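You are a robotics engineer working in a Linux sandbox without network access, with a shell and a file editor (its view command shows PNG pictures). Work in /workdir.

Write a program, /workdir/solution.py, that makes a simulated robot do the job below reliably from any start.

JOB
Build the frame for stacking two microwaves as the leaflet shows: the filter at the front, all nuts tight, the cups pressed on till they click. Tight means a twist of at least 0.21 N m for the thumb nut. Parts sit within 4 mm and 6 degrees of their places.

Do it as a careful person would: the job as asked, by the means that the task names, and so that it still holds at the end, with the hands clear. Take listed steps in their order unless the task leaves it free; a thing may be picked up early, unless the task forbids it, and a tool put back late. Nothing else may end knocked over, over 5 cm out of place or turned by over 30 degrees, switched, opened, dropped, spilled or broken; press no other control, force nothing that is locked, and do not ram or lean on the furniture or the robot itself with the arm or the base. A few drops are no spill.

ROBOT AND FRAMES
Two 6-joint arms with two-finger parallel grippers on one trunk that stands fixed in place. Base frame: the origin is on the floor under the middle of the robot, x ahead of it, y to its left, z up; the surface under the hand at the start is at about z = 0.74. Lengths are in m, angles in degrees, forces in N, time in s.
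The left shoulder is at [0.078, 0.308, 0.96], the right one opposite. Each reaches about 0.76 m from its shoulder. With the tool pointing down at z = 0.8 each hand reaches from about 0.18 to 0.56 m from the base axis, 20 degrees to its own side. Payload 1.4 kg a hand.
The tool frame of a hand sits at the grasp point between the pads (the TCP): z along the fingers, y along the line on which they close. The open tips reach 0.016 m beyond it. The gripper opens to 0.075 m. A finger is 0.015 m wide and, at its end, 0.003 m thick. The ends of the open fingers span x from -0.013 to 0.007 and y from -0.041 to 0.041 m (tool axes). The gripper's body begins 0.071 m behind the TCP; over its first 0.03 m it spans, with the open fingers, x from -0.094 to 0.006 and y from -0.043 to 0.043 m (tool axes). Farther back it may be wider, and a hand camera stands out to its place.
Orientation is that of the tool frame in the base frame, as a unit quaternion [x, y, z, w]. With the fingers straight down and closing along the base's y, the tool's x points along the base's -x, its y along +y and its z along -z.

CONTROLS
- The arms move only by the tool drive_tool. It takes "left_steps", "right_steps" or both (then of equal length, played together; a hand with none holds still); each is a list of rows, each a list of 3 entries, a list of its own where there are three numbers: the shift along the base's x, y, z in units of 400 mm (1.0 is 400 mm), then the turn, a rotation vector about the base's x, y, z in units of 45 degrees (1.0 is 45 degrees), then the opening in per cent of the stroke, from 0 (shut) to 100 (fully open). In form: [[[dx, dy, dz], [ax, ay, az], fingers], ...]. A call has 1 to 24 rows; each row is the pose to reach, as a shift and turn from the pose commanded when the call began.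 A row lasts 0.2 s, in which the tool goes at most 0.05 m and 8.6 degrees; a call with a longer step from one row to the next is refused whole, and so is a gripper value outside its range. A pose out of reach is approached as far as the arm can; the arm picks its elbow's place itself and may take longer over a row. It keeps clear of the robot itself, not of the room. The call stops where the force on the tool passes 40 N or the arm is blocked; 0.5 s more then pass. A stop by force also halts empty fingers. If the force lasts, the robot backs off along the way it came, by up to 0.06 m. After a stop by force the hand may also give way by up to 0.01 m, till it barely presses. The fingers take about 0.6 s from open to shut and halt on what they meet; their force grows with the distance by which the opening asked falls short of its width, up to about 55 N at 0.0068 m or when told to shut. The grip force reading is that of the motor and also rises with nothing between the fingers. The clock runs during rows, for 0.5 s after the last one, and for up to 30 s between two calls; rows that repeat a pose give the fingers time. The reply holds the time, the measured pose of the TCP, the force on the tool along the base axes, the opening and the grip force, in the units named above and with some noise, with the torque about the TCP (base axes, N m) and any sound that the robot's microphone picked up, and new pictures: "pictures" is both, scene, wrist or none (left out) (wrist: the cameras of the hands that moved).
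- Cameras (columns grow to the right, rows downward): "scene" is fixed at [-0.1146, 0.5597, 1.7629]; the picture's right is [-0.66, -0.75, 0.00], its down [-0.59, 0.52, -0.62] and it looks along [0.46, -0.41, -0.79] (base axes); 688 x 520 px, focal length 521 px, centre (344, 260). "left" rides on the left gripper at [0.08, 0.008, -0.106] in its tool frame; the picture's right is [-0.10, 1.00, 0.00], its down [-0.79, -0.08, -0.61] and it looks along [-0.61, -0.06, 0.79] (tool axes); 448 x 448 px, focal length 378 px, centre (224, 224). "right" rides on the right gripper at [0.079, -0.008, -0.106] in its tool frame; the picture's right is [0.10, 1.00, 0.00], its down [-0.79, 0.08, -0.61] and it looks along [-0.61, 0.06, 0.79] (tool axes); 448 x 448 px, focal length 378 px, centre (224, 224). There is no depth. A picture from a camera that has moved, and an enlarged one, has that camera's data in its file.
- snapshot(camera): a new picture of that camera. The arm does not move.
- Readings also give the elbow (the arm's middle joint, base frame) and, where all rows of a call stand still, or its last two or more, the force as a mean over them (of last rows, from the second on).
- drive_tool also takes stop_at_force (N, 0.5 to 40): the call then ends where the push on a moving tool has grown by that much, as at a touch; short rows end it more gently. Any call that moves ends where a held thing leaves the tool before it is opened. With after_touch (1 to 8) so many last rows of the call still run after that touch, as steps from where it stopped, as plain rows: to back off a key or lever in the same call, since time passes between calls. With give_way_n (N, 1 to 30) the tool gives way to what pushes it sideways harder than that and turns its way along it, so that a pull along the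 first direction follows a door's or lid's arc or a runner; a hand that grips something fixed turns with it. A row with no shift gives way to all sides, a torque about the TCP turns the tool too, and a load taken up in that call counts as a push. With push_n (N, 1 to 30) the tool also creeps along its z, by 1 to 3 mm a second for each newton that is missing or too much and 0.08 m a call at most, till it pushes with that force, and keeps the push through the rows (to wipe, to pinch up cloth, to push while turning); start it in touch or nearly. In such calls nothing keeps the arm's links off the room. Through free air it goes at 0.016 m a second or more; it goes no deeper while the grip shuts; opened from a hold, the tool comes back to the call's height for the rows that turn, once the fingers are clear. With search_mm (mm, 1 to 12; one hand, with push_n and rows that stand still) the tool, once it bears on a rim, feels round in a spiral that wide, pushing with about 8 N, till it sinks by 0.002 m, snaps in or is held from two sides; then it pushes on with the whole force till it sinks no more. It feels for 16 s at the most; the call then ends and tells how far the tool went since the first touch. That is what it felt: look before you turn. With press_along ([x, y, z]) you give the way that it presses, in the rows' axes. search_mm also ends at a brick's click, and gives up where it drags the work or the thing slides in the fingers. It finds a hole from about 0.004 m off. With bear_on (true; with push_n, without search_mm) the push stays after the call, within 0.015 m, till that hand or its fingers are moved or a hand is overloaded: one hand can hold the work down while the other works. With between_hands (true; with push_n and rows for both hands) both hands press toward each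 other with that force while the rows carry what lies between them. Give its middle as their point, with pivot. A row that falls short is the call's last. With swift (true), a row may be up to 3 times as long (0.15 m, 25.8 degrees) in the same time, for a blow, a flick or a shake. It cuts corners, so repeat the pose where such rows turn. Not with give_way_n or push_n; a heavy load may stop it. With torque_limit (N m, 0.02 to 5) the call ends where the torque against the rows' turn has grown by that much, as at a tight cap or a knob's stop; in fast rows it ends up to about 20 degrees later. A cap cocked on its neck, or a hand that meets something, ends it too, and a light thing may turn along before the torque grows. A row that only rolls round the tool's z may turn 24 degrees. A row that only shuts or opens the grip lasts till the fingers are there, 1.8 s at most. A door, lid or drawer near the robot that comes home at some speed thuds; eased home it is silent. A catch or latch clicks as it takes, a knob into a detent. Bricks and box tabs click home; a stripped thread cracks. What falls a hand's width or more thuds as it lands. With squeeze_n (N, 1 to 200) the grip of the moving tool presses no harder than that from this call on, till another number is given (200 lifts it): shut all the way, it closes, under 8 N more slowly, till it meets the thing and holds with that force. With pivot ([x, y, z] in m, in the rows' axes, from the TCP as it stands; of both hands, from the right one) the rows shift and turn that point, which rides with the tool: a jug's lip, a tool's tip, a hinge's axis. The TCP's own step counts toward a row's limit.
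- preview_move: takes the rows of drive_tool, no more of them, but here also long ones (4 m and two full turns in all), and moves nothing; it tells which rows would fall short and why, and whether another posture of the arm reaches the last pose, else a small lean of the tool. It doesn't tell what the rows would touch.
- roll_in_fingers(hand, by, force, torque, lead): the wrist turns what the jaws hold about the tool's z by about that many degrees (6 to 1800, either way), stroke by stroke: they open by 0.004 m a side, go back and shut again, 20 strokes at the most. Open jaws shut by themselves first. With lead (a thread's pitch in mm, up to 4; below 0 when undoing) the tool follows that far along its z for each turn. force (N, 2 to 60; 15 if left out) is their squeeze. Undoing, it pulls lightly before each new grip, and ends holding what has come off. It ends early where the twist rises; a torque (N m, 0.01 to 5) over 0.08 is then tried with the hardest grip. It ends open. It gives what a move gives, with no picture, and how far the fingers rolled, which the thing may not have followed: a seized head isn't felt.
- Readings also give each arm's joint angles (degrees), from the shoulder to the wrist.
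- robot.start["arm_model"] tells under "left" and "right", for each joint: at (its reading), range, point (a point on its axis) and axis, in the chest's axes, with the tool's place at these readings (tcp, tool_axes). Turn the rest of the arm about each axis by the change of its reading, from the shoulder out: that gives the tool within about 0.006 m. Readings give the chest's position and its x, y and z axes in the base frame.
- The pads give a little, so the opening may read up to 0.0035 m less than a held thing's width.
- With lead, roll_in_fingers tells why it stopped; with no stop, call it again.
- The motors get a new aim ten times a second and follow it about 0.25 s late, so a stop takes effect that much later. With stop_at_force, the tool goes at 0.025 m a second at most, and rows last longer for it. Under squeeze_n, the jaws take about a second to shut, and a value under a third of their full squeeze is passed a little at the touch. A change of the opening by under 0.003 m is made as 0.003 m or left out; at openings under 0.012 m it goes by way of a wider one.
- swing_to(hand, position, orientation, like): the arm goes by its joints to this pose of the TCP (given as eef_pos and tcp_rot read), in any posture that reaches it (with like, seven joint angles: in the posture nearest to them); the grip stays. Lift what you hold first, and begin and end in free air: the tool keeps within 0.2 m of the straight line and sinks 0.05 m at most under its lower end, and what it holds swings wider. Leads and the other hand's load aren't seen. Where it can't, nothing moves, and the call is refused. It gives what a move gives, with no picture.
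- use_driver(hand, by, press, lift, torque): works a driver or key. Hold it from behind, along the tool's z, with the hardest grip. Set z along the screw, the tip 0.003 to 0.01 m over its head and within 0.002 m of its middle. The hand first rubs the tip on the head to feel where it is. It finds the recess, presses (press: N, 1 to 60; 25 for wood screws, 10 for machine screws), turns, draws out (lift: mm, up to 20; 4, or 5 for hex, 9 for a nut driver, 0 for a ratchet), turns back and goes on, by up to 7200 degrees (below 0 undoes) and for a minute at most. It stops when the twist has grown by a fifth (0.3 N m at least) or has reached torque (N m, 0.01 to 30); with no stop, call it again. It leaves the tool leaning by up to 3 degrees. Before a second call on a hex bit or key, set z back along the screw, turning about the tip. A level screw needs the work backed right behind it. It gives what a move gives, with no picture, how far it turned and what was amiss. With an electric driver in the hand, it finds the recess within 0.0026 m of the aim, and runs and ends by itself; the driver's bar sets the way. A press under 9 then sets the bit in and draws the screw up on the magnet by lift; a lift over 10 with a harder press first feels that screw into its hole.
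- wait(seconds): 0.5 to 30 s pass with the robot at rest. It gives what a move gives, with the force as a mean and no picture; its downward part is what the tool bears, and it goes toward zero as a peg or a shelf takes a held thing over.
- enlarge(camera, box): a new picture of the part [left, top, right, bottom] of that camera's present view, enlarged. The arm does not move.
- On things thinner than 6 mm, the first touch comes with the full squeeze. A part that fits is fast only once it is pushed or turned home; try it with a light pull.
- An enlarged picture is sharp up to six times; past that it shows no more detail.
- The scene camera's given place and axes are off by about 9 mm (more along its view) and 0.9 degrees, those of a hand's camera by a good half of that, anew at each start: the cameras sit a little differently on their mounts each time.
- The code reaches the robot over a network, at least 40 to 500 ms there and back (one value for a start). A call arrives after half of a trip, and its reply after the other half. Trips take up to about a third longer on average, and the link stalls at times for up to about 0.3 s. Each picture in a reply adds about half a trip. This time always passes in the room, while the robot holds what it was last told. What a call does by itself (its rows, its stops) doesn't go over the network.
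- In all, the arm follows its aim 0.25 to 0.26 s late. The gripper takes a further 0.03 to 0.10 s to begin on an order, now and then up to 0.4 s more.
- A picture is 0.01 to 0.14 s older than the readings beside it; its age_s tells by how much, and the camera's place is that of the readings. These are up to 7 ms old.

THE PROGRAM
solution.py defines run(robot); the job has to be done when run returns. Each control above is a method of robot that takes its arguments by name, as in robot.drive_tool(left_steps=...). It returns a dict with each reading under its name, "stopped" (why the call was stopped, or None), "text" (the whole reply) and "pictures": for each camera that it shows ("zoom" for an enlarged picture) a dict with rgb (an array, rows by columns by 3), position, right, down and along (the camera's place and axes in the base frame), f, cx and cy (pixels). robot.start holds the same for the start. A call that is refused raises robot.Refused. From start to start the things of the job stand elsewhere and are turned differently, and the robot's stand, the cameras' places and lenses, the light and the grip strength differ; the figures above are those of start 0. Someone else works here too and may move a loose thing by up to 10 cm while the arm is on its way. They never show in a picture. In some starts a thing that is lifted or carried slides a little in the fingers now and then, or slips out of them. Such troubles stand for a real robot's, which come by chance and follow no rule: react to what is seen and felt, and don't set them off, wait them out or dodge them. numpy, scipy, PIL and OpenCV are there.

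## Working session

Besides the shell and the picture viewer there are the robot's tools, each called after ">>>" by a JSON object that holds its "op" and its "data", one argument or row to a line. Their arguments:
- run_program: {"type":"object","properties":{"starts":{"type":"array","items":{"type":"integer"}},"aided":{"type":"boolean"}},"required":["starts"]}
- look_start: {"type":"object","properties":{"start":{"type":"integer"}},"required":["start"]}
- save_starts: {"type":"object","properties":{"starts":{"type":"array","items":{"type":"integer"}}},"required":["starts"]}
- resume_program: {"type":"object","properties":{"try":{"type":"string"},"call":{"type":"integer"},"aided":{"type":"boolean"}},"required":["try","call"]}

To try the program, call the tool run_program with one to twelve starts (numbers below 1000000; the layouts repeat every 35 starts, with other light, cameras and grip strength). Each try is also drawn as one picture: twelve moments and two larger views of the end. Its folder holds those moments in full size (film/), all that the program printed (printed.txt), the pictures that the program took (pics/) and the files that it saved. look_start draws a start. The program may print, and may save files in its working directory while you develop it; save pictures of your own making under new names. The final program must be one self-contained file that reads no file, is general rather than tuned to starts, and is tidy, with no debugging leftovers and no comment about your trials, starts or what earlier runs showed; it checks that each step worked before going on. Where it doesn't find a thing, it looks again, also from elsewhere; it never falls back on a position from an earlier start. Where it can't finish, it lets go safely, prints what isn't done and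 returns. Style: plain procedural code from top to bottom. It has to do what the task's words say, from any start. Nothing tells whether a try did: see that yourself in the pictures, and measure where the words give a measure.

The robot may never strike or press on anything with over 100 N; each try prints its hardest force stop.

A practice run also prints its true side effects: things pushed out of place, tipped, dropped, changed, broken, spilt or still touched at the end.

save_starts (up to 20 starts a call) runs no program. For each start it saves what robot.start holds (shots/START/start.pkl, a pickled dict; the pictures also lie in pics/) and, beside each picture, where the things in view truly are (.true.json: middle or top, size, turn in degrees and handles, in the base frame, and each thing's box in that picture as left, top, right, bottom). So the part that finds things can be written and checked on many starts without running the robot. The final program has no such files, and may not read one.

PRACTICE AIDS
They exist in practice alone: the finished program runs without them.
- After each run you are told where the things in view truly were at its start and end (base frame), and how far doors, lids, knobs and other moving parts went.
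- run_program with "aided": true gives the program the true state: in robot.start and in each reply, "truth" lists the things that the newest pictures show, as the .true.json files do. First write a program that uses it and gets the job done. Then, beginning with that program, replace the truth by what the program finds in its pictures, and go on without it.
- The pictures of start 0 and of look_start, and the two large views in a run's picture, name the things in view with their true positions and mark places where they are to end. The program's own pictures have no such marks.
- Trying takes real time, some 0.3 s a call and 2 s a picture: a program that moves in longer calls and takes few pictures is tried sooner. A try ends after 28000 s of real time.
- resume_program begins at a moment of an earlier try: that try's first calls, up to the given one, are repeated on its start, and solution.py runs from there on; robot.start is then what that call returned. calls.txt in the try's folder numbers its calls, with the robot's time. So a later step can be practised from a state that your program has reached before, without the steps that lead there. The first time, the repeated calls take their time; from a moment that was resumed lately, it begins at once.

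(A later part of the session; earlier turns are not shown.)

```bash
cd /workdir; cat src/70_grasps.py src/87_nuts.py src/88_cups.py src/90_job.py
```

```text
# ---------------------------------------------------------------- choosing grasps

def grasps_of(kind, aims, yaws, bites, step=7.5, play=14):
    """Grasps that aim at some points (x, z) of a part, as (cost, width, opening, tool pose)."""
    form, grasps = SHAPE[kind], []
    for x, z in aims:
        for yaw, tilt, _ in block(yaws, np.arange(-180, 180, step), (0,)):
            aim = shift(x * MM, 0, z * MM) @ pointing(yaw, tilt)
            planes = placed(form['solids'][0], inverse(aim))
            entry = min(offset / normal for normal, offset in planes[:, 2:] if normal < -1e-6)
            width = np.ptp(moved(inverse(aim), form['corners'])[:, 1])
            cost = abs(x) / 60 + (0 if kind in ('nut', 'cup') else abs((yaw + 45) % 90 - 45) / 5)
            grasps += [(cost + 0.1 * rank ** 2, width, width + play * MM, aim @ shift(z=bite * MM - entry - FINGERTIP))
                       for rank, bite in enumerate(bites)]
    return grasps


FINGERTIP = 0.016
ROUND, SQUARE, OBLONG = range(0, 360, 15), range(0, 360, 90), (0, 180)
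# For each kind: the usual grasps, then those kept for parts that are hard to get at.
GRASPS = {
    'pillar': [grasps_of('pillar', [(0, 0)], ROUND, (30, 22, 15, 10)),
               grasps_of('pillar', [(0, 9), (0, 16)], ROUND, (22, 15, 10), 4)],
    'nut': [grasps_of('nut', [(0, 2)], ROUND, (12, 9, 7)), grasps_of('nut', [(0, 4)], ROUND, (16, 12, 8), 4, 10)],
    'cup': [grasps_of('cup', [(0, 0)], ROUND, (14, 12, 10)), grasps_of('cup', [(0, 4)], ROUND, (22, 16, 11), 4, 10)],
    'stop': [grasps_of('stop', [(0, 13)], ROUND, (20, 15, 11, 8)),
             grasps_of('stop', [(0, 2), (0, 16), (0, 19)], ROUND, (15, 11, 8), 4)],
    'rail': [grasps_of('rail', [(13, 0)], OBLONG, (17, 12, 9))],
    **{kind: [grasps_of(kind, [(0, 14)], OBLONG, (22, 17), play=27)] for kind in PANELS},
}
GRASPS['filter'].append(grasps_of('filter', [(x, 14) for x in range(-160, 161, 40)], OBLONG, (13,), play=15))
SQUEEZE = {'pillar': 30, 'nut': 20, 'cup': 4, 'stop': 25, 'rail': 55, **dict.fromkeys(PANELS, 55)}
# The turns that leave a part as it is.
TWINS = {kind: [turn(2, yaw) for yaw in yaws] for kind, yaws in dict(
    pillar=SQUARE, nut=ROUND, cup=ROUND, stop=OBLONG, rail=(0,), **dict.fromkeys(PANELS, OBLONG)).items()}
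TWINS['pillar'] += [twin @ turn(0, 180) for twin in TWINS['pillar']]
# How high a part is lifted over its place before it goes down.
RISE = {'pillar': 0.095, 'rail': 0.055, 'nut': 0.04, 'cup': 0.035, 'stop': 0.035, **dict.fromkeys(PANELS, 0.075)}


def standoff(tool):
    """The pose from which a grasp is looked at and approached."""
    return shift(z=0.02) @ tool @ shift(z=-0.045)


def leanings(kind, pose, most, level):
    """A pose with the cost nil, and for a panel those that it can be leant into about some level, with their costs."""
    hinge = shift(z=level)
    leans = range(-most, most + 1, 3) if kind in PANELS and abs(pose[2, 2]) > 0.7 else (0,)
    return [(abs(lean) / 4, pose @ hinge @ turn(0, lean) @ inverse(hinge)) for lean in leans]


def effort(hand, tool, rise, slack=0.0):
    """How awkward it is for an arm to hold this pose and to rise from it."""
    steepness = math.acos(min(1.0, max(-1.0, -tool[2, 2]))) / DEG
    room = joint_room(hand, solve(hand, tool)) + 3 * slack if steepness < 75 else 0
    if room > 3.5:
        room = min(room, joint_room(hand, solve(hand, shift(z=rise) @ tool)) + 3 * slack)
    return (steepness / 40) ** 2 + (6 / room) ** 2 if room > 3.5 else math.inf


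def best_pose(hand, choices, grasp, opening, scene, rise, limit=math.inf, slack=0.0):
    """Of some (cost, pose) of a part, the cheapest that the hand can hold it in; (limit, None) if none is under the limit."""
    best, balls = (limit, None), tool_balls(opening) - (0, 0, 0, 2 * MM * slack)
    rated = [(cost + effort(hand, pose @ grasp, rise, slack), pose) for cost, pose in choices if cost < limit]
    for cost, pose in sorted(rated, key=lambda entry: entry[0]):
        if cost >= best[0] - 0.05:
            break
        room = math.inf
        for tool in (pose @ grasp, shift(z=rise) @ pose @ grasp, standoff(pose @ grasp)):
            if room > MM:
                q = solve(hand, tool)
                room = min(room, clearance(hand, q, scene, balls)) if joint_room(hand, q) > 0 else 0
        if room > MM and cost + (2.5 * MM / room) ** 2 < best[0]:
            best = cost + (2.5 * MM / room) ** 2, pose
    return best


def goal_choices(name, place):
    """The poses in which a part may go to its place on the plate; a long one is best not swung round."""
    kind = BODY[name]['kind']
    twins = [where('plate') @ place @ twin for twin in TWINS[kind]]
    return [(cost + angle_between(twin, where(name)) / (20 if kind in PANELS else 900), pose)
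            for twin in twins for cost, pose in leanings(kind, twin, 15, -0.022)]


def relay_choices(name, place):
    """Poses in which a small part may be put down on the plate to be taken anew, the more like its place the better."""
    kind, side = BODY[name]['kind'], np.sign(place[1, 3])
    choices = []
    for number, rest in enumerate(RESTS[kind][:{'stop': 3, 'cup': 1}.get(kind, 2)]):
        for yaw in range(0, 360, 30):
            for twin in TWINS[kind][:2] if not number or kind == 'stop' else TWINS[kind][::1 + (kind == 'nut')]:
                turned = turn(2, yaw) @ rest @ twin
                if number:
                    cost = 6 + (-abs(turned[0, 2]) if kind == 'pillar' else turned[0, 2] - 0.5 * side * turned[1, 2])
                else:
                    cost = min(angle_between(turned, other) for other in TWINS[kind]) / 45
                choices += [(cost + more, where('plate') @ shift(x, side * y, 3 * MM) @ turned)
                            for more, x, y in ((0, 0.03, 0.08), (0.5, 0.0, -0.08), (0.3, -0.02, 0.13))]
    return [(cost, pose) for cost, pose in choices
            if all(other == name or np.linalg.norm((where(other) - pose)[:2, 3]) > 0.06 for other in things() if other != 'plate')]


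def choose_grasp(name, hands, ends, coming=()):
    """The hand, its pose, the part's pose and width in it and the opening, for the best grasp that also serves one of the ends."""
    kind, pose = BODY[name]['kind'], where(name)
    floor = np.clip(moved(pose, SHAPE[kind]['corners'])[:, 2].min() - TABLE, 0, 0.008)
    starts, best = leanings(kind, pose, 48, 0.014), (math.inf, None)
    for tier, hand in [(tier, hand) for tier in range(len(GRASPS[kind])) for hand in hands]:
        if tier and best[0] < 8:
            break
        scene = bundle(fixtures(hand, [name], floor) + list(coming))
        grasps = [(tier + cost + angle_between(pose @ grasp, where(hand)) / 300, width, opening, grasp)
                  for cost, width, opening, grasp in GRASPS[kind][tier] if (pose @ grasp)[2, 2] < -0.2]
        least = [cost + min(more + effort(hand, start @ grasp, 0.05) for more, start in starts) for cost, *_, grasp in grasps]
        for index in np.argsort(least):
            cost, width, opening, grasp = grasps[index]
            if least[index] >= best[0]:
                break
            first, start = best_pose(hand, starts, grasp, opening, scene, 0.05, best[0] - cost)
            if start is not None:
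                last, end = best_pose(hand, ends, grasp, width + 0.008, scene, RISE[kind], best[0] - cost - first)
                if end is not None:
                    best = cost + first + last, (hand, start @ grasp, inverse(grasp), width, opening)
    dbg_log('grasp', name, len(ends), '%.1f' % best[0], best[1] and (best[1][0], 'steep %.0f' % (math.acos(-best[1][1][2, 2]) / DEG), round(best[1][3] / MM), 'lean %.0f' % angle_between(best[1][1] @ best[1][2], pose), (best[1][2][:3, 3] / MM).round(), solve(best[1][0], best[1][1]).round()))  #dbg
    return best[1]


# ---------------------------------------------------------------- running a nut down

PITCH = 1.25 * MM
NUT_OPENING = 0.05


def on_nut(centre, yaw, tilt):
    """The tool pose that pinches the rim of an upright nut."""
    return shift(*centre) @ shift(z=2.5 * MM) @ pointing(yaw, tilt) @ shift(3 * MM, 0, 5 * MM - FINGERTIP)


def plan_strokes(hand, name, centre):
    """The tilt of the tool, and the first and last yaw, of the longest clockwise stroke round a nut."""
    scene, balls = bundle(fixtures(hand, [name], 0.0)), tool_balls(NUT_OPENING)
    facing = math.atan2(centre[1] - 0.3 * SIDE[hand], centre[0] - 0.06) / DEG
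    best = (0, 0, [])
    for tilt in range(0, 46, 5):
        yaws = []
        for yaw in facing + np.arange(120, -121, -7.5):
            low, high = (solve(hand, on_nut(centre + (0, 0, z), yaw, tilt)) for z in (0, 0.015))
            free = min(joint_room(hand, low), joint_room(hand, high)) > 5 and clearance(hand, low, scene, balls) > 0
            yaws = yaws + [yaw] if free else []
            spare = max(0, len(yaws) - 23)
            some = yaws[spare // 2:][:23]
            best = max(best, (len(some) + 0.01 * spare - abs(tilt - 15) / 8, tilt, some))
    _, tilt, yaws = best
    if len(yaws) < 7:
        raise Setback('a nut is out of reach')
    return tilt, yaws[0], yaws[-1]


def stroke(robot, hand, centre, tilt, start, stop, opening, **options):
    """Sets the grip, then swings the tool round a nut from one yaw to another."""
    want_opening(hand, opening)
    yaws = np.linspace(start, stop, int(abs(stop - start) / 21) + 2)[1:]
    postures = postures_for(hand, [on_nut(centre, yaw, tilt) for yaw in yaws])
    if send(robot, hand, [ARM[hand]['command']] + commands(hand, postures, 3.0), 1, swift=True, **options)['stopped']:
        raise Setback('the hand is stopped at a nut')


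def twist_home(robot, hand, centre, tilt, start, stop, idle):
    """Turns a nut on in small steps with a firm grip; gives whether it is then tight, and the yaw reached."""
    set_grip(robot, hand, 0, 1, squeeze_n=42)
    twists = [0.0]
    for yaw in np.arange(start - 4, max(stop, start - 60), -4):
        send(robot, hand, commands(hand, postures_for(hand, [on_nut(centre, yaw, tilt)]), 1.0), 2)
        twists.append(ARM[hand]['twist'] - idle)
        if twists[-1] > 0.37 or min(twists[-2:]) > 0.3:
            break
    dbg_log('twists', '%.2f' % idle, np.round(twists, 2), ARM[hand]['opening'] / MM, ARM[hand]['squeeze'])  #dbg
    return ARM[hand]['opening'] > 0.02 and (twists[-1] > 0.37 or sorted(twists)[-2] > 0.28), yaw


def tighten(robot, hand, name, place):
    """Runs a nut down its thread, with a grip so light that it slips at the seat, and then twists it tight."""
    seat = (where('plate') @ place)[:3, 3]
    tilt, start, stop = plan_strokes(hand, name, seat)
    dbg_log('strokes', tilt, start - stop)  #dbg
    advance = PITCH * (start - stop) / 360
    height, trim, idle = offsets(name, place)[0, 2], np.zeros(3), []
    want_opening(hand, NUT_OPENING)
    move(robot, hand, on_nut(seat + (0, 0, 0.03), start, tilt))
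    glide(robot, hand, on_nut(seat + (0, 0, height + 2 * MM), start, tilt), 0.005)
    for number in range(int(0.014 / advance)):
        if number % 5 == 0:
            view = snapshot(robot, hand)
            register(view)
            if track(view, name, [spread(0.3, 0.3, 3, 1, 1, 0)]) and abs(offsets(name, place)[0, 2] - height) > 2.2 * MM:
                height = offsets(name, place)[0, 2]
            seat = (where('plate') @ place)[:3, 3]
        centre = seat + (0, 0, max(height, 0))
        off = miss(hand, on_nut(centre, start, tilt), (0, 0, FINGERTIP))
        trim = np.clip(trim - 0.4 * off * (number > 0), -6 * MM, 6 * MM)
        if np.abs(off).max() > 3 * MM:
            hover(robot, hand, on_nut(centre, start, tilt), [(0, 0, FINGERTIP)], 1.5 * MM, 2)
        stroke(robot, hand, centre - (0, 0, 1.5 * MM), tilt, start, stop, 0, squeeze_n=12)
        dbg_log('stroke', number, '%.1f' % (height / MM), (off / MM).round(1), '%.1f' % (ARM[hand]['opening'] / MM), ARM[hand]['squeeze'], ARM[hand]['twist'], ARM[hand]['force'])  #dbg
        idle.append(ARM[hand]['twist'])
        height -= advance
        stroke(robot, hand, centre + trim - (0, 0, advance * (height > 0)), tilt, stop, start, NUT_OPENING)
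        if height < -0.4 * MM:
            tight, yaw = twist_home(robot, hand, seat, tilt, start, stop, np.clip(np.median(idle), 0, 0.15))
            relax(robot, hand)
            stroke(robot, hand, seat + trim, tilt, yaw, start, NUT_OPENING)
            if tight:
                return withdraw(robot, hand, 0.04)
    withdraw(robot, hand, 0.04)
    raise Setback('a nut does not get tight')


# ---------------------------------------------------------------- pressing a cup on

def press_on(robot, hand, name, place):
    """Presses a cup that stands on its peg, with the fingertips in its hollow, harder and harder till it clicks."""
    tool = touch(robot, hand, name, (0, 0, 1.5 * MM))
    SOUNDS.clear()
    for force in (6, 13, 18, 21, 24, 27, 30, 33):
        reply = press(robot, hand, SHUT_TIP, -force * UP)
        dbg_log('press', force, (miss(hand, tool, SHUT_TIP) / MM).round(1), ARM[hand]['force'])  #dbg
        if SOUNDS or reply['stopped'] or np.abs(miss(hand, tool, SHUT_TIP)).max() > 9 * MM:
            break
    relax(robot, hand)
    withdraw(robot, hand, 0.05)
    if not any(word in sound for sound in SOUNDS for word in ('snap', 'click')):
        raise Setback('a cup does not click')


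# ---------------------------------------------------------------- the job

def corners(x, z):
    return [shift(s * x, y, z) for y in (0.23, -0.23) for s in (1, -1)]


def sides(x, z):
    return [shift(x, y, z) for y in (0.23, -0.23)]


# The leaflet's steps, with the places in the plate's frame; its x axis points away from the front.
STEPS = [(kind, place) for kind, places in (
    ('pillar', corners(0.13, 0.028)),
    ('long vent', [shift(0.13, 0, 0.027) @ turn(2, 90)]),
    ('short vent', sides(0, 0.027)),
    ('filter', [shift(-0.13, 0, 0.027) @ turn(2, 90)]),
    ('rail', sides(0, 0.058)),
    ('nut', corners(0.13, 0.07075)),
    ('cup', corners(0.18, 0.0725)),
    ('stop', sides(0.21675, 0.0785)),
) for place in places]
# How far over its place a part rests before it is made fast, and what makes it fast.
FASTENING = {'nut': (7.3 * MM, tighten), 'cup': (MM, press_on)}


def hands_for(place):
    return [hand for hand in SIDE if SIDE[hand] * place[1, 3] > -0.1]


def holder():
    return next((hand for hand in SIDE if ARM[hand]['held']), None)


def put_on(robot, kind, place):
    """Fetches a part of a kind and brings it to rest at a place on the plate; gives its name."""
    for _ in range(4):
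        hand = holder() or pick(robot, find(robot, kind, place), place, hands_for(place))
        end = reachable_end(hand, goal_choices(ARM[hand]['held'], place))
        if end is not None:
            return (fit_small if kind in COLOUR else fit_long)(robot, hand, place, end)
        set_down(robot, hand, place)
    raise Setback('a %s cannot be taken so that it fits' % kind)


def back_off(robot):
    """Frees the empty hands from whatever they may touch."""
    for hand, arm in ARM.items():
        if not arm['held'] and clearance(hand, true_joints(hand), obstacles(hand), tool_balls(arm['opening'])) < 0:
            with contextlib.suppress(Setback):
                relax(robot, hand)
                if arm['grip'] == 0 and arm['opening'] > 2 * MM:
                    set_grip(robot, hand, arm['opening'] + 0.012, 1)
                withdraw(robot, hand, 0.05)


def install(robot, kind, place):
    """Does one step of the leaflet, beginning anew after a setback, and with a new grasp after three with the same."""
    proud, fasten = FASTENING.get(kind, (0.0, None))
    name, in_hand = None, 0
    for tries_left in range(11, -1, -1):
        try:
            if in_hand == 3 and kind not in PANELS:
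                set_down(robot, holder(), place)
            name = name or put_on(robot, kind, place @ shift(z=proud))
            if fasten:
                hand = hands_for(place)[0]
                fasten(robot, hand, name, place)
                loosen(name, spread(0.3, 0.3, 1, 1, 1, 0))
                accept(name, place, check_seat(snapshot(robot, hand), name, place))
            return
        except Setback as setback:
            dbg_log('SETBACK', setback)  #dbg
            dbg_setback()  #dbg
            back_off(robot)
            name = name if name in built() else None
            in_hand = in_hand % 3 + 1 if holder() else 0
            if not tries_left:
                raise setback


def bring_stop_near(robot, place):
    """Moves a stop onto the plate if the finished frame would leave no way to take and fit it; True if there is one."""
    frame = [placed(planes, where('plate') @ spot) for kind, spot in STEPS if kind != 'stop'
             for planes in SHAPE[kind]['solids']]
    for _ in range(6):
        try:
            if not holder():
                name = find(robot, 'stop', place)
                if choose_grasp(name, hands_for(place), goal_choices(name, place), frame):
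                    return True
                pick(robot, name, place, SIDE, relay=True)
            set_down(robot, holder(), place)
        except Setback as setback:
            dbg_log('SETBACK', setback)  #dbg
            back_off(robot)
            if 'out of reach' in str(setback) and not holder():
                break
    return False


def get_bearings(robot):
    """Calibrates on the plate and finds the parts, beginning anew after a setback."""
    for tries_left in range(2, -1, -1):
        try:
            calibrate(robot)
            return survey(robot)
        except Setback as setback:
            dbg_log('SETBACK', setback)  #dbg
            for name in things():
                forget(name)
            if not tries_left:
                raise setback


def run(robot):
    start_filter(robot.start)
    left, awkward = list(STEPS), [place for kind, place in STEPS if kind == 'stop']
    JOB.update(left=left, awkward=awkward); was = resumed(robot); left, awkward = JOB.setdefault('left', STEPS[len(JOB.get('parts', ())):]), JOB['awkward']  #dbg
    try:
        get_bearings(robot)
        while left:
            kind, place = left[0]
            checkpoint(robot, '%d %s' % (len(STEPS) - len(left) + 1, kind))  #dbg
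            if len(STEPS) - len(left) in (0, 5, 7, 8, 9):
                awkward[:] = [spot for spot in awkward if not bring_stop_near(robot, spot)]
            install(robot, kind, place)
            left.pop(0)
        print('The frame is built.')
        log('ALL DONE')  #dbg
    except Setback as setback:
        print('Stopped because %s. Not fitted: %s.' % (setback, ', '.join(kind for kind, _ in left)))
        log('FAILED', setback)  #dbg
        with contextlib.suppress(Setback):
            if holder():
                set_down(robot, holder(), left[0][1])
    except Exception:  #dbg
        log('FAILED', traceback.format_exc())  #dbg
    for hand in SIDE:
        with contextlib.suppress(Setback):
            park(robot, hand)
```

```bash
cd /workdir; cat src/45_discover.py src/60_survey.py; cat dev/harness.py; cat dev/build.py
```

```text
# ---------------------------------------------------------------- finding the small parts by their colour

COLOUR = {'pillar': 'blue', 'nut': 'orange', 'cup': 'black', 'stop': 'red'}
# The ways in which each kind can rest on a level top, the usual one first.
PANEL_RESTS = [shift(z=0.032), shift(z=0.0015) @ turn(0, 90)]
RESTS = {
    'pillar': [shift(z=0.025), shift(z=0.02) @ turn(0, 90)],
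    'nut': [shift(z=0.00725), shift(z=0.0145) @ turn(0, 90), shift(z=0.00725) @ turn(0, 180)],
    'cup': [shift(z=0.009), shift(z=0.02) @ turn(0, 90)],
    'stop': [shift(z=0.0245), shift(z=0.007) @ turn(1, 90), shift(z=0.018) @ turn(0, 90), shift(z=0.0245) @ turn(0, 180)],
    'rail': [shift(z=0.025), shift(z=0.005)], 'short vent': PANEL_RESTS, 'long vent': PANEL_RESTS, 'filter': PANEL_RESTS,
}
COMPASS = ring(0, 0, 0, 1, 16)[:-1, :2]


def new_name(kind):
    return next('%s %d' % (kind, number) for number in range(1, 99) if '%s %d' % (kind, number) not in BODY)


def carried(poses, points):
    """The points as each of several poses places them."""
    return points @ poses[:, :3, :3].transpose(0, 2, 1) + poses[:, None, :3, 3]


def outlines(view, kind, poses):
    """For poses in the camera's frame: the pixel of the part's middle, and the steps from it to its outline."""
    pixels = project(view, carried(poses, SHAPE[kind]['corners']))
    rims = np.take_along_axis(pixels, np.argmax(pixels @ COMPASS.T, axis=1)[:, :, None], axis=1)
    middles = project(view, poses[:, None, :3, 3])
    return middles, np.concatenate([rims, (rims + np.roll(rims, 1, axis=1)) / 2], axis=1) - middles


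def sample(image, pixels):
    return cv2.remap(image, np.float32(pixels - 0.5), None, cv2.INTER_LINEAR, borderMode=cv2.BORDER_REPLICATE)


def colour_share(view, name, pose, rings=(0.45, 0.8)):
    """How much of a part at this pose in the room shows its colour, and how much of it is in sight."""
    kind, camera = BODY[name]['kind'], where(view['camera'])
    local = inverse(camera) @ pose
    middles, steps = outlines(view, kind, local[None])
    pixels = np.concatenate([middles + steps * share for share in rings], axis=1)
    points = np.c_[(pixels[0] - view['centre']) / view['f'], np.ones(pixels.shape[1])] * local[2, 3]
    seen = in_picture(view, points) & in_sight(view, moved(camera, points), name)
    return sample(colour_mask(view, COLOUR[kind]), pixels)[0][seen].sum() / max(seen.sum(), 1), seen.mean()


def rest_guesses(view, kind, pixels):
    """For each way of resting, the pose on the table whose outline best fits the colour round some pixels."""
    mask = cv2.GaussianBlur(colour_mask(view, COLOUR[kind]), (0, 0), 1.5)
    back, level, guesses = inverse(where(view['camera'])), TABLE + 0.004, []
    for rest in RESTS[kind]:
        places = on_level(view, pixels[RANDOM.integers(len(pixels), size=300)], level + rest[2, 3])
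        tries = np.c_[places[:, :2], RANDOM.normal((level, 0, 0, 0), (0, 0.02, 0.02, 9), (300, 4))]
        for scatter in (1, 0.6, 0.35, 0.2):
            poses = np.tile(np.eye(4), (len(tries), 1, 1))
            poses[:, :3, :3] = Rotation.from_euler('ZYX', tries[:, :2:-1]).as_matrix()
            poses[:, :3, 3] = tries[:, :3]
            middles, steps = outlines(view, kind, back @ poses @ rest)
            scores = sum(weight * sample(mask, middles + steps * share).mean(axis=1)
                         for share, weight in ((0.5, 0.3), (0.88, 0.7), (1.14, -0.6)))
            scores -= np.sum((tries[:, 3:5] / 0.9) ** 2, axis=1) + ((tries[:, 2] - level) / 0.05) ** 2
            order = np.argsort(-scores)
            tries = np.repeat(tries[order[:10]], 15, axis=0)
            tries[np.arange(150) % 15 > 0] += RANDOM.normal(0, (0.004, 0.004, 0.003, 0.1, 0.1, 0.3), (140, 6)) * scatter
        guesses.append((scores[order[0]] + 0.08 * (not guesses), poses[order[0]] @ rest))
    return sorted(guesses, key=lambda guess: -guess[0])


def enter_part(view, kind, pixels):
    """Fits a new part of this kind round some pixels, and enters it if it is borne out."""
    name, guesses, fits = new_name(kind), rest_guesses(view, kind, pixels), []
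    for score, pose in guesses:
        if score > max(0.8 if kind == 'cup' else 0.55, guesses[0][0] - 0.2):
            put_body(name, kind, None, pose, spread(5, 5, 5, 8, 8, 8))
            fit = match(view, name, [pose], spread(1.5, 1.5, 1.5, 5, 5, 5))
            if fit:
                fits.append((fit['support'] + score, pose, fit))
    if fits:
        _, pose, fit = max(fits, key=lambda entry: entry[0])
        put_body(name, kind, None, pose, spread(5, 5, 5, 8, 8, 8))
        pose = where(view['camera']) @ fit['pose']
        share, seen = colour_share(view, name, pose)
        beside = colour_share(view, name, pose, (1.2, 1.35))[0]
        found = fit['support'] > 0.6 and share > 0.8 and seen > 0.7 and beside < (0.25 if kind == 'cup' else 0.45)
        dbg_sight(view, name, dict(fit, note='new %s share %.2f seen %.2f beside %.2f' % (['%.2f' % g[0] for g in guesses], share, seen, beside)), found)  #dbg
        if found:
            fuse(name, view['camera'], fit['pose'], fit['information'], fit['pull'])
            return
    if name in BODY:
        forget(name)


def loose(kind):
    return [name for name, body in BODY.items() if body['kind'] == kind and body['parent'] is None]


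def review(view, kinds=COLOUR):
    """Brings the loose small parts up to date: measures them, forgets those that are gone, enters new ones."""
    eye = where(view['camera'])[:3, 3]
    for kind in kinds:
        for name in loose(kind):
            if colour_share(view, name, where(name))[1] > 0.6:
                sight(view, name, support=0.45)
                if colour_share(view, name, where(name))[0] < 0.7:
                    forget(name)
        pixels = np.argwhere(colour_mask(view, COLOUR[kind])[2::4, 2::4])[:, ::-1] * 4 + 2.5
        points = on_level(view, pixels, TABLE + 0.012)
        keep = (np.abs(points - (0.47, 0, TABLE)) < (0.37, 0.85, 1)).all(axis=1) & (np.linalg.norm(points - eye, axis=1) < 0.6)
        if kind == 'stop':
            keep &= (np.abs(moved(inverse(where('plate')), points)[:, :2] - (-0.09, 0)) > (0.036, 0.086)).any(axis=1)
        for _ in range(6):
            keep[keep] = in_sight(view, points[keep])
            if keep.sum() < 8 or not FILTER['free']:
                break
            gaps = np.linalg.norm(points[keep][::keep.sum() // 200 + 1, None] - points, axis=2)
            near = gaps[np.argmax((keep & (gaps < 0.015)).sum(axis=1) - 0.3 * (keep & (gaps < 0.05)).sum(axis=1))]
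            if (keep & (near < 0.02)).sum() >= 6:
                enter_part(view, kind, pixels[keep & (near < 0.02)])
            keep &= near > 0.025


# ---------------------------------------------------------------- finding the rails and panels by their edges

def evidence_in(view):
    """What a view tells for and against edges, by direction and pixel, with its straight lines and dark places."""
    grid = np.dstack(np.meshgrid(*map(np.arange, view['size']))) + np.float32(0.5)
    near = 1 / (1 + np.sum((edge_map(view) - grid) ** 2, axis=3, dtype=np.float32) / 6)
    coarse = grid[4::8, 4::8]
    clear = in_sight(view, on_level(view, coarse.reshape(-1, 2), TABLE + 0.04)).reshape(coarse.shape[:2])
    clear = cv2.erode(cv2.resize(np.float32(clear), view['size']), np.ones((7, 7)), borderValue=0)
    lines = cv2.HoughLinesP(view['contours'] * np.uint8(clear), 1, DEG / 2, 35, minLineLength=45, maxLineGap=4)
    return dict(edges=np.float16([(layer - cv2.blur(layer, (31, 31)) - 0.12) * clear for layer in near]),
                dark=(colour_mask(view, 'black') - 0.5) * clear, pose=where(view['camera']),
                lines=[[on_level(view, ends.reshape(2, 2) + 0.5, level) for level in (0, 1e-3)]
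                       for ends in (lines if lines is not None else ())],
                **{key: view[key] for key in ('f', 'centre', 'size')})


def long_scores(seen, kind, rest, poses):
    """How well one view's evidence bears out a long part at each of some places."""
    form = SHAPE[kind]
    heights = moved(rest, form['points'])[:, 2]
    odds = np.random.default_rng(0).random(len(heights)) * np.bincount(form['groups'])[form['groups']] ** 0.4
    pick = np.argsort(odds + 99 * (heights < heights.min() + MM / 2))[:200]
    local = inverse(seen['pose']) @ poses @ rest
    pixels = project(seen, carried(local, form['points'][pick]))
    steps = project(seen, carried(local, form['points'][pick] + form['tangents'][pick] * MM)) - pixels
    direction = np.round(np.arctan2(-steps[..., 0], steps[..., 1]) / math.pi * 12).astype(int) % 12
    column, row = np.moveaxis(np.clip(pixels, 0, seen['size'] - 1).astype(int), 2, 0)
    scores = seen['edges'][direction, row, column].mean(axis=1, dtype=float)
    if kind == 'filter':
        inside = project(seen, carried(local, block(np.linspace(-0.21, 0.21, 30), (0,), (-0.005, 0.018))))
        column, row = np.moveaxis(np.clip(inside, 0, seen['size'] - 1).astype(int), 2, 0)
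        scores += 0.4 * seen['dark'][row, column].mean(axis=1)
    return scores


def long_guess(evidence, kind, rest, near, reach):
    """The best place for a long part within a reach (along, across, degrees) of a place, with its score."""
    corners = moved(rest, SHAPE[kind]['corners'][:8])
    offsets = block(np.arange(-0.6, 0.6, 0.008) * SHAPE[kind]['size'], np.unique(corners[:, 1]), (corners[:, 2].max(),))
    places = [np.zeros((0, 4, 4))]
    for seen in evidence:
        poses = [np.zeros((0, 4, 4))]
        for low, high in seen['lines']:
            a, b = low + (high - low) * (TABLE + offsets[0, 2]) / 1e-3
            for flip in (0, 180):
                line = shift(*(a + b) / 2) @ turn(2, math.atan2(b[1] - a[1], b[0] - a[0]) / DEG + flip)
                if angle_between(line, near) < reach[2]:
                    centres = moved(line, -offsets)
                    centres = centres[(np.abs(moved(inverse(near), centres)[:, :2]) < reach[:2]).all(axis=1)]
                    poses.append(np.tile(line, (len(centres), 1, 1)))
                    poses[-1][:, :3, 3] = centres
        poses = np.concatenate(poses)
        places.append(poses[np.argsort(-long_scores(seen, kind, rest, poses))[:150]])
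    places = np.concatenate(places)
    for scatter in (1, 0.7, 0.4, 0.3) if len(places) else ():
        scores = sum(long_scores(seen, kind, rest, places) for seen in evidence)
        best = places[np.argsort(-scores)[:20]]
        places = np.array([pose @ twist(RANDOM.normal(0, (0.003, 0.002, 0.001, 0, 0, 0.012)) * scatter * (i > 0))
                           for pose in best for i in range(15)])
    return (scores.max(), best[0] @ rest) if len(places) else (0.0, None)


# ---------------------------------------------------------------- finding the plate and calibrating

PARK = np.array([-35.0, -15, 95, 75, 90, 0])
# Point of the plate, distance, yaw, tilt and sideways tilt of the left hand's views of it.
PLATE_VIEWS = [((-0.09, 0.03), 0.36, -50, -10, 0), ((-0.1, 0.17), 0.27, -10, -20, 0), ((-0.1, 0.15), 0.3, -100, -15, 0),
               ((0.1, 0.18), 0.3, -50, 0, 0), ((0.12, 0.2), 0.28, 15, 15, 0), ((0.1, 0.2), 0.3, -10, 0, 25),
               ((-0.09, 0.17), 0.27, 45, -10, 0), ((0.0, 0.15), 0.33, -20, 0, -25), ((-0.1, -0.12), 0.33, -75, 20, 0)]


def park(robot, hand):
    if travel(true_joints(hand), PARK) > 0.05:
        go(robot, hand, PARK)


def label_in(view):
    """The plate's pose in the room as its red label gives it, or None."""
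    mask = cv2.morphologyEx(np.uint8(colour_mask(view, 'red')), cv2.MORPH_CLOSE, np.ones((9, 9), np.uint8))
    for contour in cv2.findContours(mask, cv2.RETR_EXTERNAL, cv2.CHAIN_APPROX_NONE)[0]:
        points = on_level(view, contour[:, 0] + 0.5, TABLE + 3 * MM)
        (x, y), (narrow, wide), angle = cv2.minAreaRect(np.float32(points[:, :2]))
        if narrow > wide:
            narrow, wide, angle = wide, narrow, angle + 90
        if 0.03 < narrow < 0.055 and 0.115 < wide < 0.17:
            return shift(x, y, TABLE) @ turn(2, (angle + 90) % 180 - 90) @ shift(0.09)
    return None


def calibrate(robot):
    """Finds the plate, and the errors of both arms and cameras from views of it."""
    put_body('plate', 'plate', None, shift(0.43, 0, TABLE), spread(80, 80, 0.01, 0.001, 0.001, 10))
    prior = (FILTER['cov'].copy(), {name: body['pose'] for name, body in BODY.items()},
             {hand: arm['terms'].copy() for hand, arm in ARM.items()})
    sightings = []

    def note(hand, fit):
        sightings.append((hand, {key: ARM[hand][key] for key in POSTURE}, fit))
        adjust(prior, sightings)

    for hand, s in SIDE.items():
        park(robot, OTHER[hand])
        for x, y in ((0.34, 0), (0.3, 0.12), (0.3, -0.12), (0.42, 0.1), (0.42, -0.1)):
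            target = moved(where('plate'), (-0.09, 0, 0)) if sightings else (x, y, TABLE)
            view = look(robot, hand, target, 0.36, -50 * s, -10)
            pose = view and label_in(view)
            if pose is not None:
                label = adjoint(shift(-0.09))
                note(hand, dict(pose=inverse(where(view['camera'])) @ pose, pull=np.zeros(6),
                                information=np.linalg.inv(label @ spread(4, 4, 15, 30, 30, 2.5) @ label.T)))
                break
        if not sightings:
            raise Setback('the plate is not to be seen')
        seen = 0
        for number, ((x, y), distance, yaw, tilt, side) in enumerate(PLATE_VIEWS * 2):
            if number:
                view = look(robot, hand, moved(where('plate'), (x, s * y, 0.01)), distance, s * yaw, tilt, s * side)
            fit = view and match(view, 'plate')
            dbg_sight(view, 'plate', fit, fit and fit['support'] > 0.78)  #dbg
            if fit and fit['support'] > 0.78:
                note(hand, fit)
                seen += 1
            if seen >= 7 and number >= len(PLATE_VIEWS) - 1:
                break
        if seen < 4:
            raise Setback('the %s hand cannot make out the plate' % hand)


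# ---------------------------------------------------------------- looking over the table

# Point beside the plate, yaw and tilt of the left hand's views of its side of the table.
TABLE_VIEWS = [((-0.2, 0.38), 25, -20), ((-0.2, 0.62), 40, -20), ((0.02, 0.62), 30, -20), ((0.0, 0.4), 80, 0),
               ((0.22, 0.52), 15, -10), ((0.22, 0.28), 0, -10), ((0.22, 0.1), -15, 0), ((-0.22, 0.1), -100, -10)]
# Where to begin the search for a long part: its place beside the plate, and the reach of the search.
LONG_PARTS = {'rail': (shift(0, 0.32), (0.22, 0.08, 25)), 'short vent': (shift(0, 0.075), (0.08, 0.02, 6)),
              'long vent': (shift(0.23) @ turn(2, 90), (0.2, 0.08, 25)),
              'filter': (shift(-0.22) @ turn(2, 90), (0.2, 0.08, 25))}


def views_of_table(robot, hand, scatter=0.0):
    """Pictures of one side of the table, one after the other, from places that scatter by so much."""
    s = SIDE[hand]
    park(robot, OTHER[hand])
    for (x, y), yaw, tilt in TABLE_VIEWS:
        dx, dy, more_yaw = RANDOM.normal(0, (1, 1, 400)) * scatter
        view = look(robot, hand, moved(where('plate'), (x + dx, s * y + dy, 0)), 0.42, s * yaw + more_yaw, tilt)
        if view:
            review(view)
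            yield view


def enter_long(evidence, kind, near, reach, rests):
    """Enters the long part of this kind that the evidence shows near a place; gives its name or None."""
    near = shift(near[0, 3], near[1, 3], TABLE) @ turn(2, math.atan2(near[1, 0], near[0, 0]) / DEG)
    score, pose = max((long_guess(evidence, kind, rest, near, reach) for rest in rests), key=lambda guess: guess[0])
    dbg_log('long', kind, score, None if pose is None else pose[:3, 3])  #dbg
    if score < 0.08:
        return None
    name = new_name(kind)
    put_body(name, kind, None, pose, spread(6, 3, 3, 2, 0.7, 1))
    return name


def survey(robot):
    """Finds the parts that lie round the plate."""
    evidence = [evidence_in(view) for hand in ('right', 'left') for view in views_of_table(robot, hand)]
    for s in (1, -1):
        place, reach = LONG_PARTS['rail']
        rail = enter_long(evidence, 'rail', where('plate') @ shift(y=s * place[1, 3]), reach, RESTS['rail'][:1])
        if rail:
            place, reach = LONG_PARTS['short vent']
            enter_long(evidence, 'short vent', where(rail) @ shift(y=s * place[1, 3]), reach, PANEL_RESTS[:1])
    for kind in ('long vent', 'filter'):
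        place, reach = LONG_PARTS[kind]
        enter_long(evidence, kind, where('plate') @ place, reach, PANEL_RESTS[:1])


def look_from_shoulder(robot, hand, point, distance, name=None, more_yaw=0.0):
    """A picture of a point from the side on which the hand's shoulder lies."""
    x, y = point[0] - 0.06, point[1] - 0.3 * SIDE[hand]
    tilt = float(np.clip((math.hypot(x, y) - 0.5) * 100, -20, 20))
    return look(robot, hand, point, distance, math.atan2(y, x) / DEG + more_yaw, tilt, name=name)


def search_long(robot, kind, near, reach):
    """Looks for a long part round a place from several sides; gives its name or None."""
    evidence = []
    for hand in SIDE:
        if SIDE[hand] * near[1, 3] > -0.2:
            park(robot, OTHER[hand])
            for along, more_yaw in ((-0.3, -30), (0.3, 30), (0, 0)):
                point = moved(near, (along * SHAPE[kind]['size'], 0, 0))
                view = look_from_shoulder(robot, hand, (*point[:2], TABLE), 0.42, more_yaw=more_yaw)
                if view:
                    evidence.append(evidence_in(view))
    return enter_long(evidence, kind, near, reach, RESTS[kind])


# ---- development harness
import os, pickle, time, json, copy, traceback
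np.set_printoptions(precision=4, suppress=True, linewidth=220)
DBG = dict(n=0, t=0.0, view=None, views=0, calls=[], t0=time.time(), truth={})
def log(*a):
    with open('log.txt', 'a') as f: print('[%d %.0fs]' % (DBG['n'], DBG['t']), *a, file=f)
def fmt(six): return '(%s | %s)' % (' '.join('%.2f' % v for v in six[:3] / MM), ' '.join('%.2f' % v for v in six[3:] / DEG))
def state():
    n = max(b['columns'].stop for b in BODY.values())
    return copy.deepcopy(dict(BODY=BODY, ARM=ARM, cov=FILTER['cov'][:n, :n][np.triu_indices(n)], used=n, free=FILTER['free'], JOB=globals().get('JOB')))
def restore(s):
    s = copy.deepcopy(s); n = s['used']
    for t, k in ((BODY, 'BODY'), (ARM, 'ARM')): t.clear(); t.update(s[k])
    C = np.zeros((SIZE, SIZE)); C[np.triu_indices(n)] = s['cov']; C = C + C.T - np.diag(np.diag(C))
    FILTER.clear(); FILTER.update(cov=C, free=s['free'])
    if s.get('JOB') is not None and 'JOB' in globals(): JOB.clear(); JOB.update(s['JOB'])
def dbg_call(control, arguments, reply):
    DBG['n'] += 1; DBG['t'] = reply.get('t', DBG['t'])
    tr = reply.get('truth')
    if tr: DBG['truth'] = tr
    if 'left_eef_pos' in reply:
        rec = dict(n=DBG['n'], t=DBG['t'], control=control, args=arguments, text=reply['text'] if reply['stopped'] or control != 'wait' else '',
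                   arms={h: dict(q=a['q'], read=a['read'], command=a['command'], force=a['force'], torque=reply[h + '_wrist_torque'], opening=a['opening'], squeeze=a['squeeze'], held=a['held']) for h, a in ARM.items()})
        with open('calls.pkl', 'ab') as f: pickle.dump(rec, f)
    odd = [l for l in reply['text'].split('\n') if not re_reading(l)]
    if reply.get('stopped') or (odd and control not in ('snapshot', 'enlarge', 'preview_move')): log('  REPLY', control, reply.get('stopped'), odd)
def re_reading(l): return not l.strip() or l.split(':')[0].strip() in ('t', 'chest position', 'chest axes', 'truth') or l.startswith(('left_', 'right_')) or 'joints allow a turn' in l or l.startswith('stops so far')
def dbg_view(view):
    if 'id' not in view:
        view['id'] = '%04d' % DBG['n']; os.makedirs('v', exist_ok=True)
        pickle.dump(dict(state=state(), truth=DBG['truth'], camera=view['camera'], f=view['f'], centre=view['centre'], png=cv2.imencode('.png', view['rgb'])[1]), open('v/%s.pkl' % view['id'], 'wb'))
def dbg_sight(view, name, fit, found):
    dbg_view(view)
    if not fit: return
    d = untwist(inverse(inverse(where(view['camera'])) @ where(name)) @ fit['pose'])
    log('  see', view['id'], view['camera'][:5], name, 'OK ' if found else 'BAD', 'sup %.2f n %d sur %.1f' % (fit['support'], fit['count'], fit['surprise']), fmt(d), fit.get('note', ''))
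    with open('v/%s.fit' % view['id'], 'ab') as f: pickle.dump(dict(name=name, kind=BODY[name]['kind'], found=found, **fit), f)
def checkpoint(robot, tag):
    call(robot, 'wait', seconds=0.5); os.makedirs('ck', exist_ok=True)
    pickle.dump(dict(state=state(), n=DBG['n'], t=DBG['t']), open('ck/%04d_t%d_%s.pkl' % (DBG['n'], round(DBG['t'] * 10), tag.replace(' ', '_')), 'wb')); log('CHECKPOINT', tag, 'real %.0f' % (time.time() - DBG['t0']))
def resumed(robot):
    if robot.start.get('t', 0) < 0.2: return False
    DBG['resumed'] = True
    import glob
    for f in sorted(glob.glob('/workdir/runs/*/ck/*.pkl'), reverse=True):
        if '_t%d_' % round(robot.start['t'] * 10) not in f and ('_t' in os.path.basename(f)[4:6] or not f.startswith('/workdir/runs/038')): continue
        c = pickle.load(open(f, 'rb'))
        if abs(c['t'] - robot.start['t']) > 0.3 or any(np.abs(a['read'][:3, 3] - robot.start[h + '_eef_pos']).max() > 0.003 for h, a in c['state']['ARM'].items()): continue
        restore(c['state']); DBG['n'] = c['n']; DBG['t'] = c['t']; take_readings(robot.start)
        log('RESUMED', f, c['t'], robot.start['t']); return True
    raise RuntimeError('no checkpoint')
def truths(name, src=None):
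    tr = DBG['truth'] if src is None else src
    tr = tr['things'] if isinstance(tr, dict) else tr
    return [t for t in tr if t['name'] == name]
def dbg_log(*a): log(*a)
def dbg_hover(hand, goal, off): log('   hover', (off / MM).round(1).tolist(), '%.2f' % angle_between(where(hand), goal))
def dbg_parts():
    log('PARTS', [len(loose(k)) for k in COLOUR], '; '.join('%s %s T%.0f' % (n, (where(n)[:3, 3] / MM).round().astype(int).tolist(), math.degrees(math.acos(min(1, where(n)[2, 2])))) for n in sorted(things())))
DBG['setbacks'] = 0; DBG['max_setbacks'] = 99
def dbg_setback():
    DBG['setbacks'] += 1
    if DBG['setbacks'] > DBG['max_setbacks']: raise RuntimeError('too many setbacks')
JOB = {}
DBG['max_setbacks'] = 16
_start_filter = start_filter
def start_filter(start):
    if start.get('t', 0) < 0.2: _start_filter(start)
_get_bearings = get_bearings
def get_bearings(robot):
    if not DBG.get('resumed'): _get_bearings(robot); dbg_parts()
import sys, glob, re
parts = sorted(glob.glob('/workdir/src/*.py'))
src = ''.join(open(p).read() for p in parts)
if sys.argv[1] == 'final':
    src = re.sub(r',\n\s+dbg=\(.*\)\)  #dbg\n', ')\n', src)
    src = ''.join(l for l in src.splitlines(True) if not l.rstrip().endswith('#dbg')).rstrip() + '\n'
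else:
    src += open('/workdir/dev/harness.py').read()
    for extra in sys.argv[1:]:
        if extra != 'dev': src += '\n' + open('/workdir/dev/' + extra + '.py').read()
open('/workdir/solution.py', 'w').write(src); compile(src, 'solution.py', 'exec'); print(len(src.splitlines()), 'lines')
```

```bash
cd /workdir; cat dev/ed.py; cat dev/lg.sh; cat dev/sum.py; bash dev/lg.sh 041_start35 60 140 hover | cut -c1-200 | head -80
```

```text
def sub(path, old, new):
    path = '/workdir/src/' + path if '/' not in path else path
    s = open(path).read(); assert s.count(old) == 1, (path, old, s.count(old)); open(path, 'w').write(s.replace(old, new))
def swap(path, name, new):
    """Replaces a whole top-level function."""
    import re
    path = '/workdir/src/' + path; s = open(path).read()
    m = re.search(r'^def %s\(.*?(?=^\S|\Z)' % name, s[:], re.S | re.M)
    a = s.index('def %s(' % name); m = re.search(r'\n\n\n(?=\S)|\n*\Z', s[a:])
    open(path, 'w').write(s[:a] + new.strip('\n') + s[a + m.start():] if new else s[:a] + s[a + m.end():])
#!/bin/bash
# lg.sh run from to [pattern of see lines to keep]
d=$(ls -d /workdir/runs/$1* | head -1)
awk -v a=${2:-0} -v b=${3:-99999} -v p="${4:-NOTHING}" '{n=substr($1,2)+0} /^\[/{keep=(n>=a&&n<=b)} keep&&($3!="see"||$0~p)&&($3!="hover"||"hover"~p){print}' $d/log.txt | sed 's/  */ /g; s/array//g; s/\([0-9]\.[0-9][0-9]\)[0-9]*/\1/g' | cut -c1-150
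import sys, glob, re, collections
for d in sorted(glob.glob('/workdir/runs/%s*' % sys.argv[1]), key=lambda d: int(d.split('start')[1])):
    L = open(d + '/log.txt').read().split('\n'); out = []; last = None; rep = 0; ck = ''
    for l in L:
        m = re.match(r'\[(\d+) (\d+)s\] +(.*)', l)
        if not m:
            if re.match(r'\S*(Error|Refused)', l): out.append(l[:120])
            continue
        n, t, x = m.groups(); e = None
        if x.startswith('CHECKPOINT'): ck = '%s@%s %ss r%s' % (' '.join(x.split()[1:-2]), n, t, x.split()[-1]); step = x.split()[1]
        elif x.startswith('SETBACK'): e = x[8:].replace('the ', '').replace('a ', '', 1)
        elif x.startswith('REPLY') and 'snap' not in x and 'grew by' not in x and not re.search(r"None \['stops so far[^']*'\]", x): e = 'R:' + re.sub(r"[\[\]']|drive_tool|None|REPLY", '', x).replace('stopped in row ','').replace(' hand','').replace('the ','').strip()[:30]
        elif x.startswith(('ALL DONE', 'FAILED')): e = x[:8]
        if e and e == last: rep += 1; out[-1] = re.sub(r' x\d+$', '', out[-1]) + ' x%d' % (rep + 1)
        elif e: out.append('%s %s' % (n, e)); last = e; rep = 0
    print(d.split('/')[-1], '|', ck, '|', '; '.join(out[:int(sys.argv[2]) if len(sys.argv) > 2 else 9]), '...%d' % len(out))
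[73 134s] long rail 0.69 [0.47 0.32 0.76]
[73 134s] long short vent 0.36 [0.48 0.40 0.77]
[73 134s] long rail 0.75 [ 0.49 -0.30 0.76]
[73 134s] long short vent 0.29 [ 0.49 -0.37 0.77]
[73 134s] long long vent 0.33 [ 0.69 -0.01 0.77]
[73 134s] long filter 0.46 [0.25 0.02 0.77]
[73 134s] PARTS [4, 4, 4, 2] cup 1 [450, -446, 759] T108; cup 2 [455, -552, 758] T1; cup 3 [498, 489, 757] T1; cup 4 [499, 559, 757] T2; filter 1 [252
[74 140s] CHECKPOINT 1 pillar real 120
[74 140s] grasp stop 2 2 3.5 ('left', 'steep 47', 35, 'lean 0', ([ 9., 0., 15.]), ([-19., 34., 117., -0., 128., 47.]))
[74 140s] grasp stop 1 2 4.3 ('right', 'steep 45', 35, 'lean 0', ([ 9., 0., 20.]), ([-45., 41., 100., 52., 134., 108.]))
[74 140s] grasp pillar 3 8 2.3 ('left', 'steep 38', 40, 'lean 0', ([ 0., 0., 18.]), ([-20., 60., 67., 16., 85., -7.]))
[76 147s] grasp pillar 3 8 1.9 ('left', 'steep 38', 40, 'lean 0', ([ 0., 0., 18.]), ([-20., 59., 68., 15., 86., -6.]))
[79 152s] hover [[-2.0, -0.4, -0.0]] 0.13
[80 154s] hover [[0.7, 1.0, 1.1]] 0.32
[81 156s] closed pillar 3 39.8 of 40.0 27.1 (-2.46 1.60 -0.11 | -0.41 -0.16 -0.16)
[82 159s] lifted [ -4.68 -4.22 -17.52] [-0.75 0.49 -3.19] [-0.9 0. -2.7]
[85 163s] FOLLOW 0.51 0.92 n 52 (-0.54 2.91 -1.01 | 0.26 -0.01 0.15)
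[85 163s] FOLLOW 0.51 0.92 n 53 (-2.55 2.33 -0.76 | 0.20 -0.02 0.52)
[87 167s] FOLLOW 0.62 0.86 n 21 (0.64 1.46 -0.44 | -0.01 0.02 0.03)
[87 167s] FOLLOW 0.62 0.95 n 22 (31.01 9.43 1.53 | -0.01 -0.11 -4.11)
[87 167s] at [[-2.3, -4.1, 19.2]] [0.1 0.3 0.2]
[87 167s] hover [[-2.2, -4.2, 8.2]] 0.58
[88 170s] hover [[1.0, -3.4, 5.9]] 0.77
[89 172s] hover [[0.1, -2.8, 5.1]] 0.53
[90 174s] hover [[0.0, -1.4, 4.7]] 0.15
[92 179s] at [[2.2, -1.0, 14.4]] [-8.9 1.1 11.8]
[93 184s] at [[1.9, -1.8, 16.4]] [ 0.1 -0.3 4. ]
[94 189s] at [[2.4, -0.9, 16.3]] [ 1.8 -0.8 4.3]
[96 192s] FOLLOW 0.38 0.75 n 24 (0.28 2.29 -0.24 | -0.01 0.01 0.12)
[96 192s] FOLLOW 0.38 0.95 n 20 (11.51 3.86 0.43 | -0.02 -0.01 -1.45)
[96 192s] at [[-1.3, -0.7, 17.1]] [ 0.8 -0.2 1.4]
[96 192s] hover [[-1.3, -0.7, 6.1]] 1.41
[97 194s] hover [[-0.7, -0.6, 5.7]] 0.49
[98 196s] hover [[-0.7, -0.2, 5.3]] 0.29
[99 199s] hover [[0.3, 0.5, 4.8]] 0.19
[101 203s] at [[2.3, 1.0, 14.2]] [-8.6 0.4 11.7]
[102 208s] at [[2.5, 0.6, 16.0]] [0.4 0.1 4.4]
[103 214s] at [[3.4, 1.3, 16.0]] [ 2.6 -1.2 3.2]
[105 216s] FOLLOW 0.68 0.96 n 25 (0.98 0.92 0.13 | -0.01 -0.01 -0.04)
[105 216s] FOLLOW 0.68 0.96 n 25 (3.51 1.48 -0.07 | -0.02 0.00 -0.44)
[105 216s] at [[-1.6, 0.2, 16.1]] [ 1.4 -1.1 -0.4]
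[105 216s] hover [[-1.6, 0.2, 5.1]] 1.34
[106 219s] hover [[-1.4, 1.2, 1.4]] 0.37
[107 221s] hover [[-1.4, 0.6, 1.6]] 0.44
[108 224s] hover [[-1.2, 0.8, 0.6]] 0.51
[110 228s] at [[-0.5, 1.2, 6.6]] [-0.3 -0.8 4. ]
[111 233s] at [[-1.6, 2.4, 7.2]] [-0.7 -0.2 2.1]
[112 239s] at [[-1.5, 3.2, 7.2]] [ 1.3 -0.4 1.5]
[113 241s] SETBACK a pillar does not go in
[117 247s] at [[-2.9, -0.1, 17.0]] [-0.5 0.1 0.3]
[117 247s] hover [[-2.9, -0.1, 6.0]] 0.59
[118 249s] hover [[0.2, 0.2, 3.9]] 0.56
[119 252s] hover [[-1.2, 0.6, -1.8]] 0.46
[120 254s] hover [[-1.1, 0.0, -0.7]] 0.51
[121 256s] at [[-0.3, 0.3, 7.3]] [-4. 0.4 2.8]
[122 261s] at [[-0.8, 1.6, 7.4]] [ 2.2 -0.7 1.7]
[123 266s] at [[-0.7, 2.1, 7.3]] [ 3.1 -0.4 2.5]
[125 269s] at [[-2.5, -0.5, 16.3]] [-1.5 0.5 -0.2]
[125 269s] hover [[-2.5, -0.5, 5.3]] 0.40
[126 272s] hover [[0.7, -0.1, 4.8]] 0.32
[127 274s] hover [[-0.8, 0.5, 0.6]] 0.28
[128 276s] at [[-0.7, 0.8, 7.1]] [-1. 0.3 3.6]
[129 281s] at [[-1.5, 1.8, 7.6]] [ 3.1 -0.3 0.9]
[130 287s] at [[-1.3, 1.9, 7.5]] [ 3.4 -1. 2.5]
[132 290s] at [[-2.0, -0.8, 18.5]] [-0.2 0.2 0.5]
[132 290s] hover [[-2.0, -0.8, 7.5]] 0.51
[133 292s] hover [[0.5, -0.5, 4.5]] 0.30
[134 294s] hover [[0.1, 0.4, 3.6]] 0.35
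[135 297s] hover [[-0.1, -0.1, 3.3]] 0.35
[136 299s] at [[-0.2, -0.3, 12.9]] [-5.1 0.4 8.5]
[137 304s] at [[-1.0, 2.0, 7.3]] [ 2.1 -0.9 1.8]
[138 309s] at [[-1.0, 2.3, 7.3]] [ 3.7 -0.3 1.8]
[139 312s] SETBACK a pillar does not go in
```

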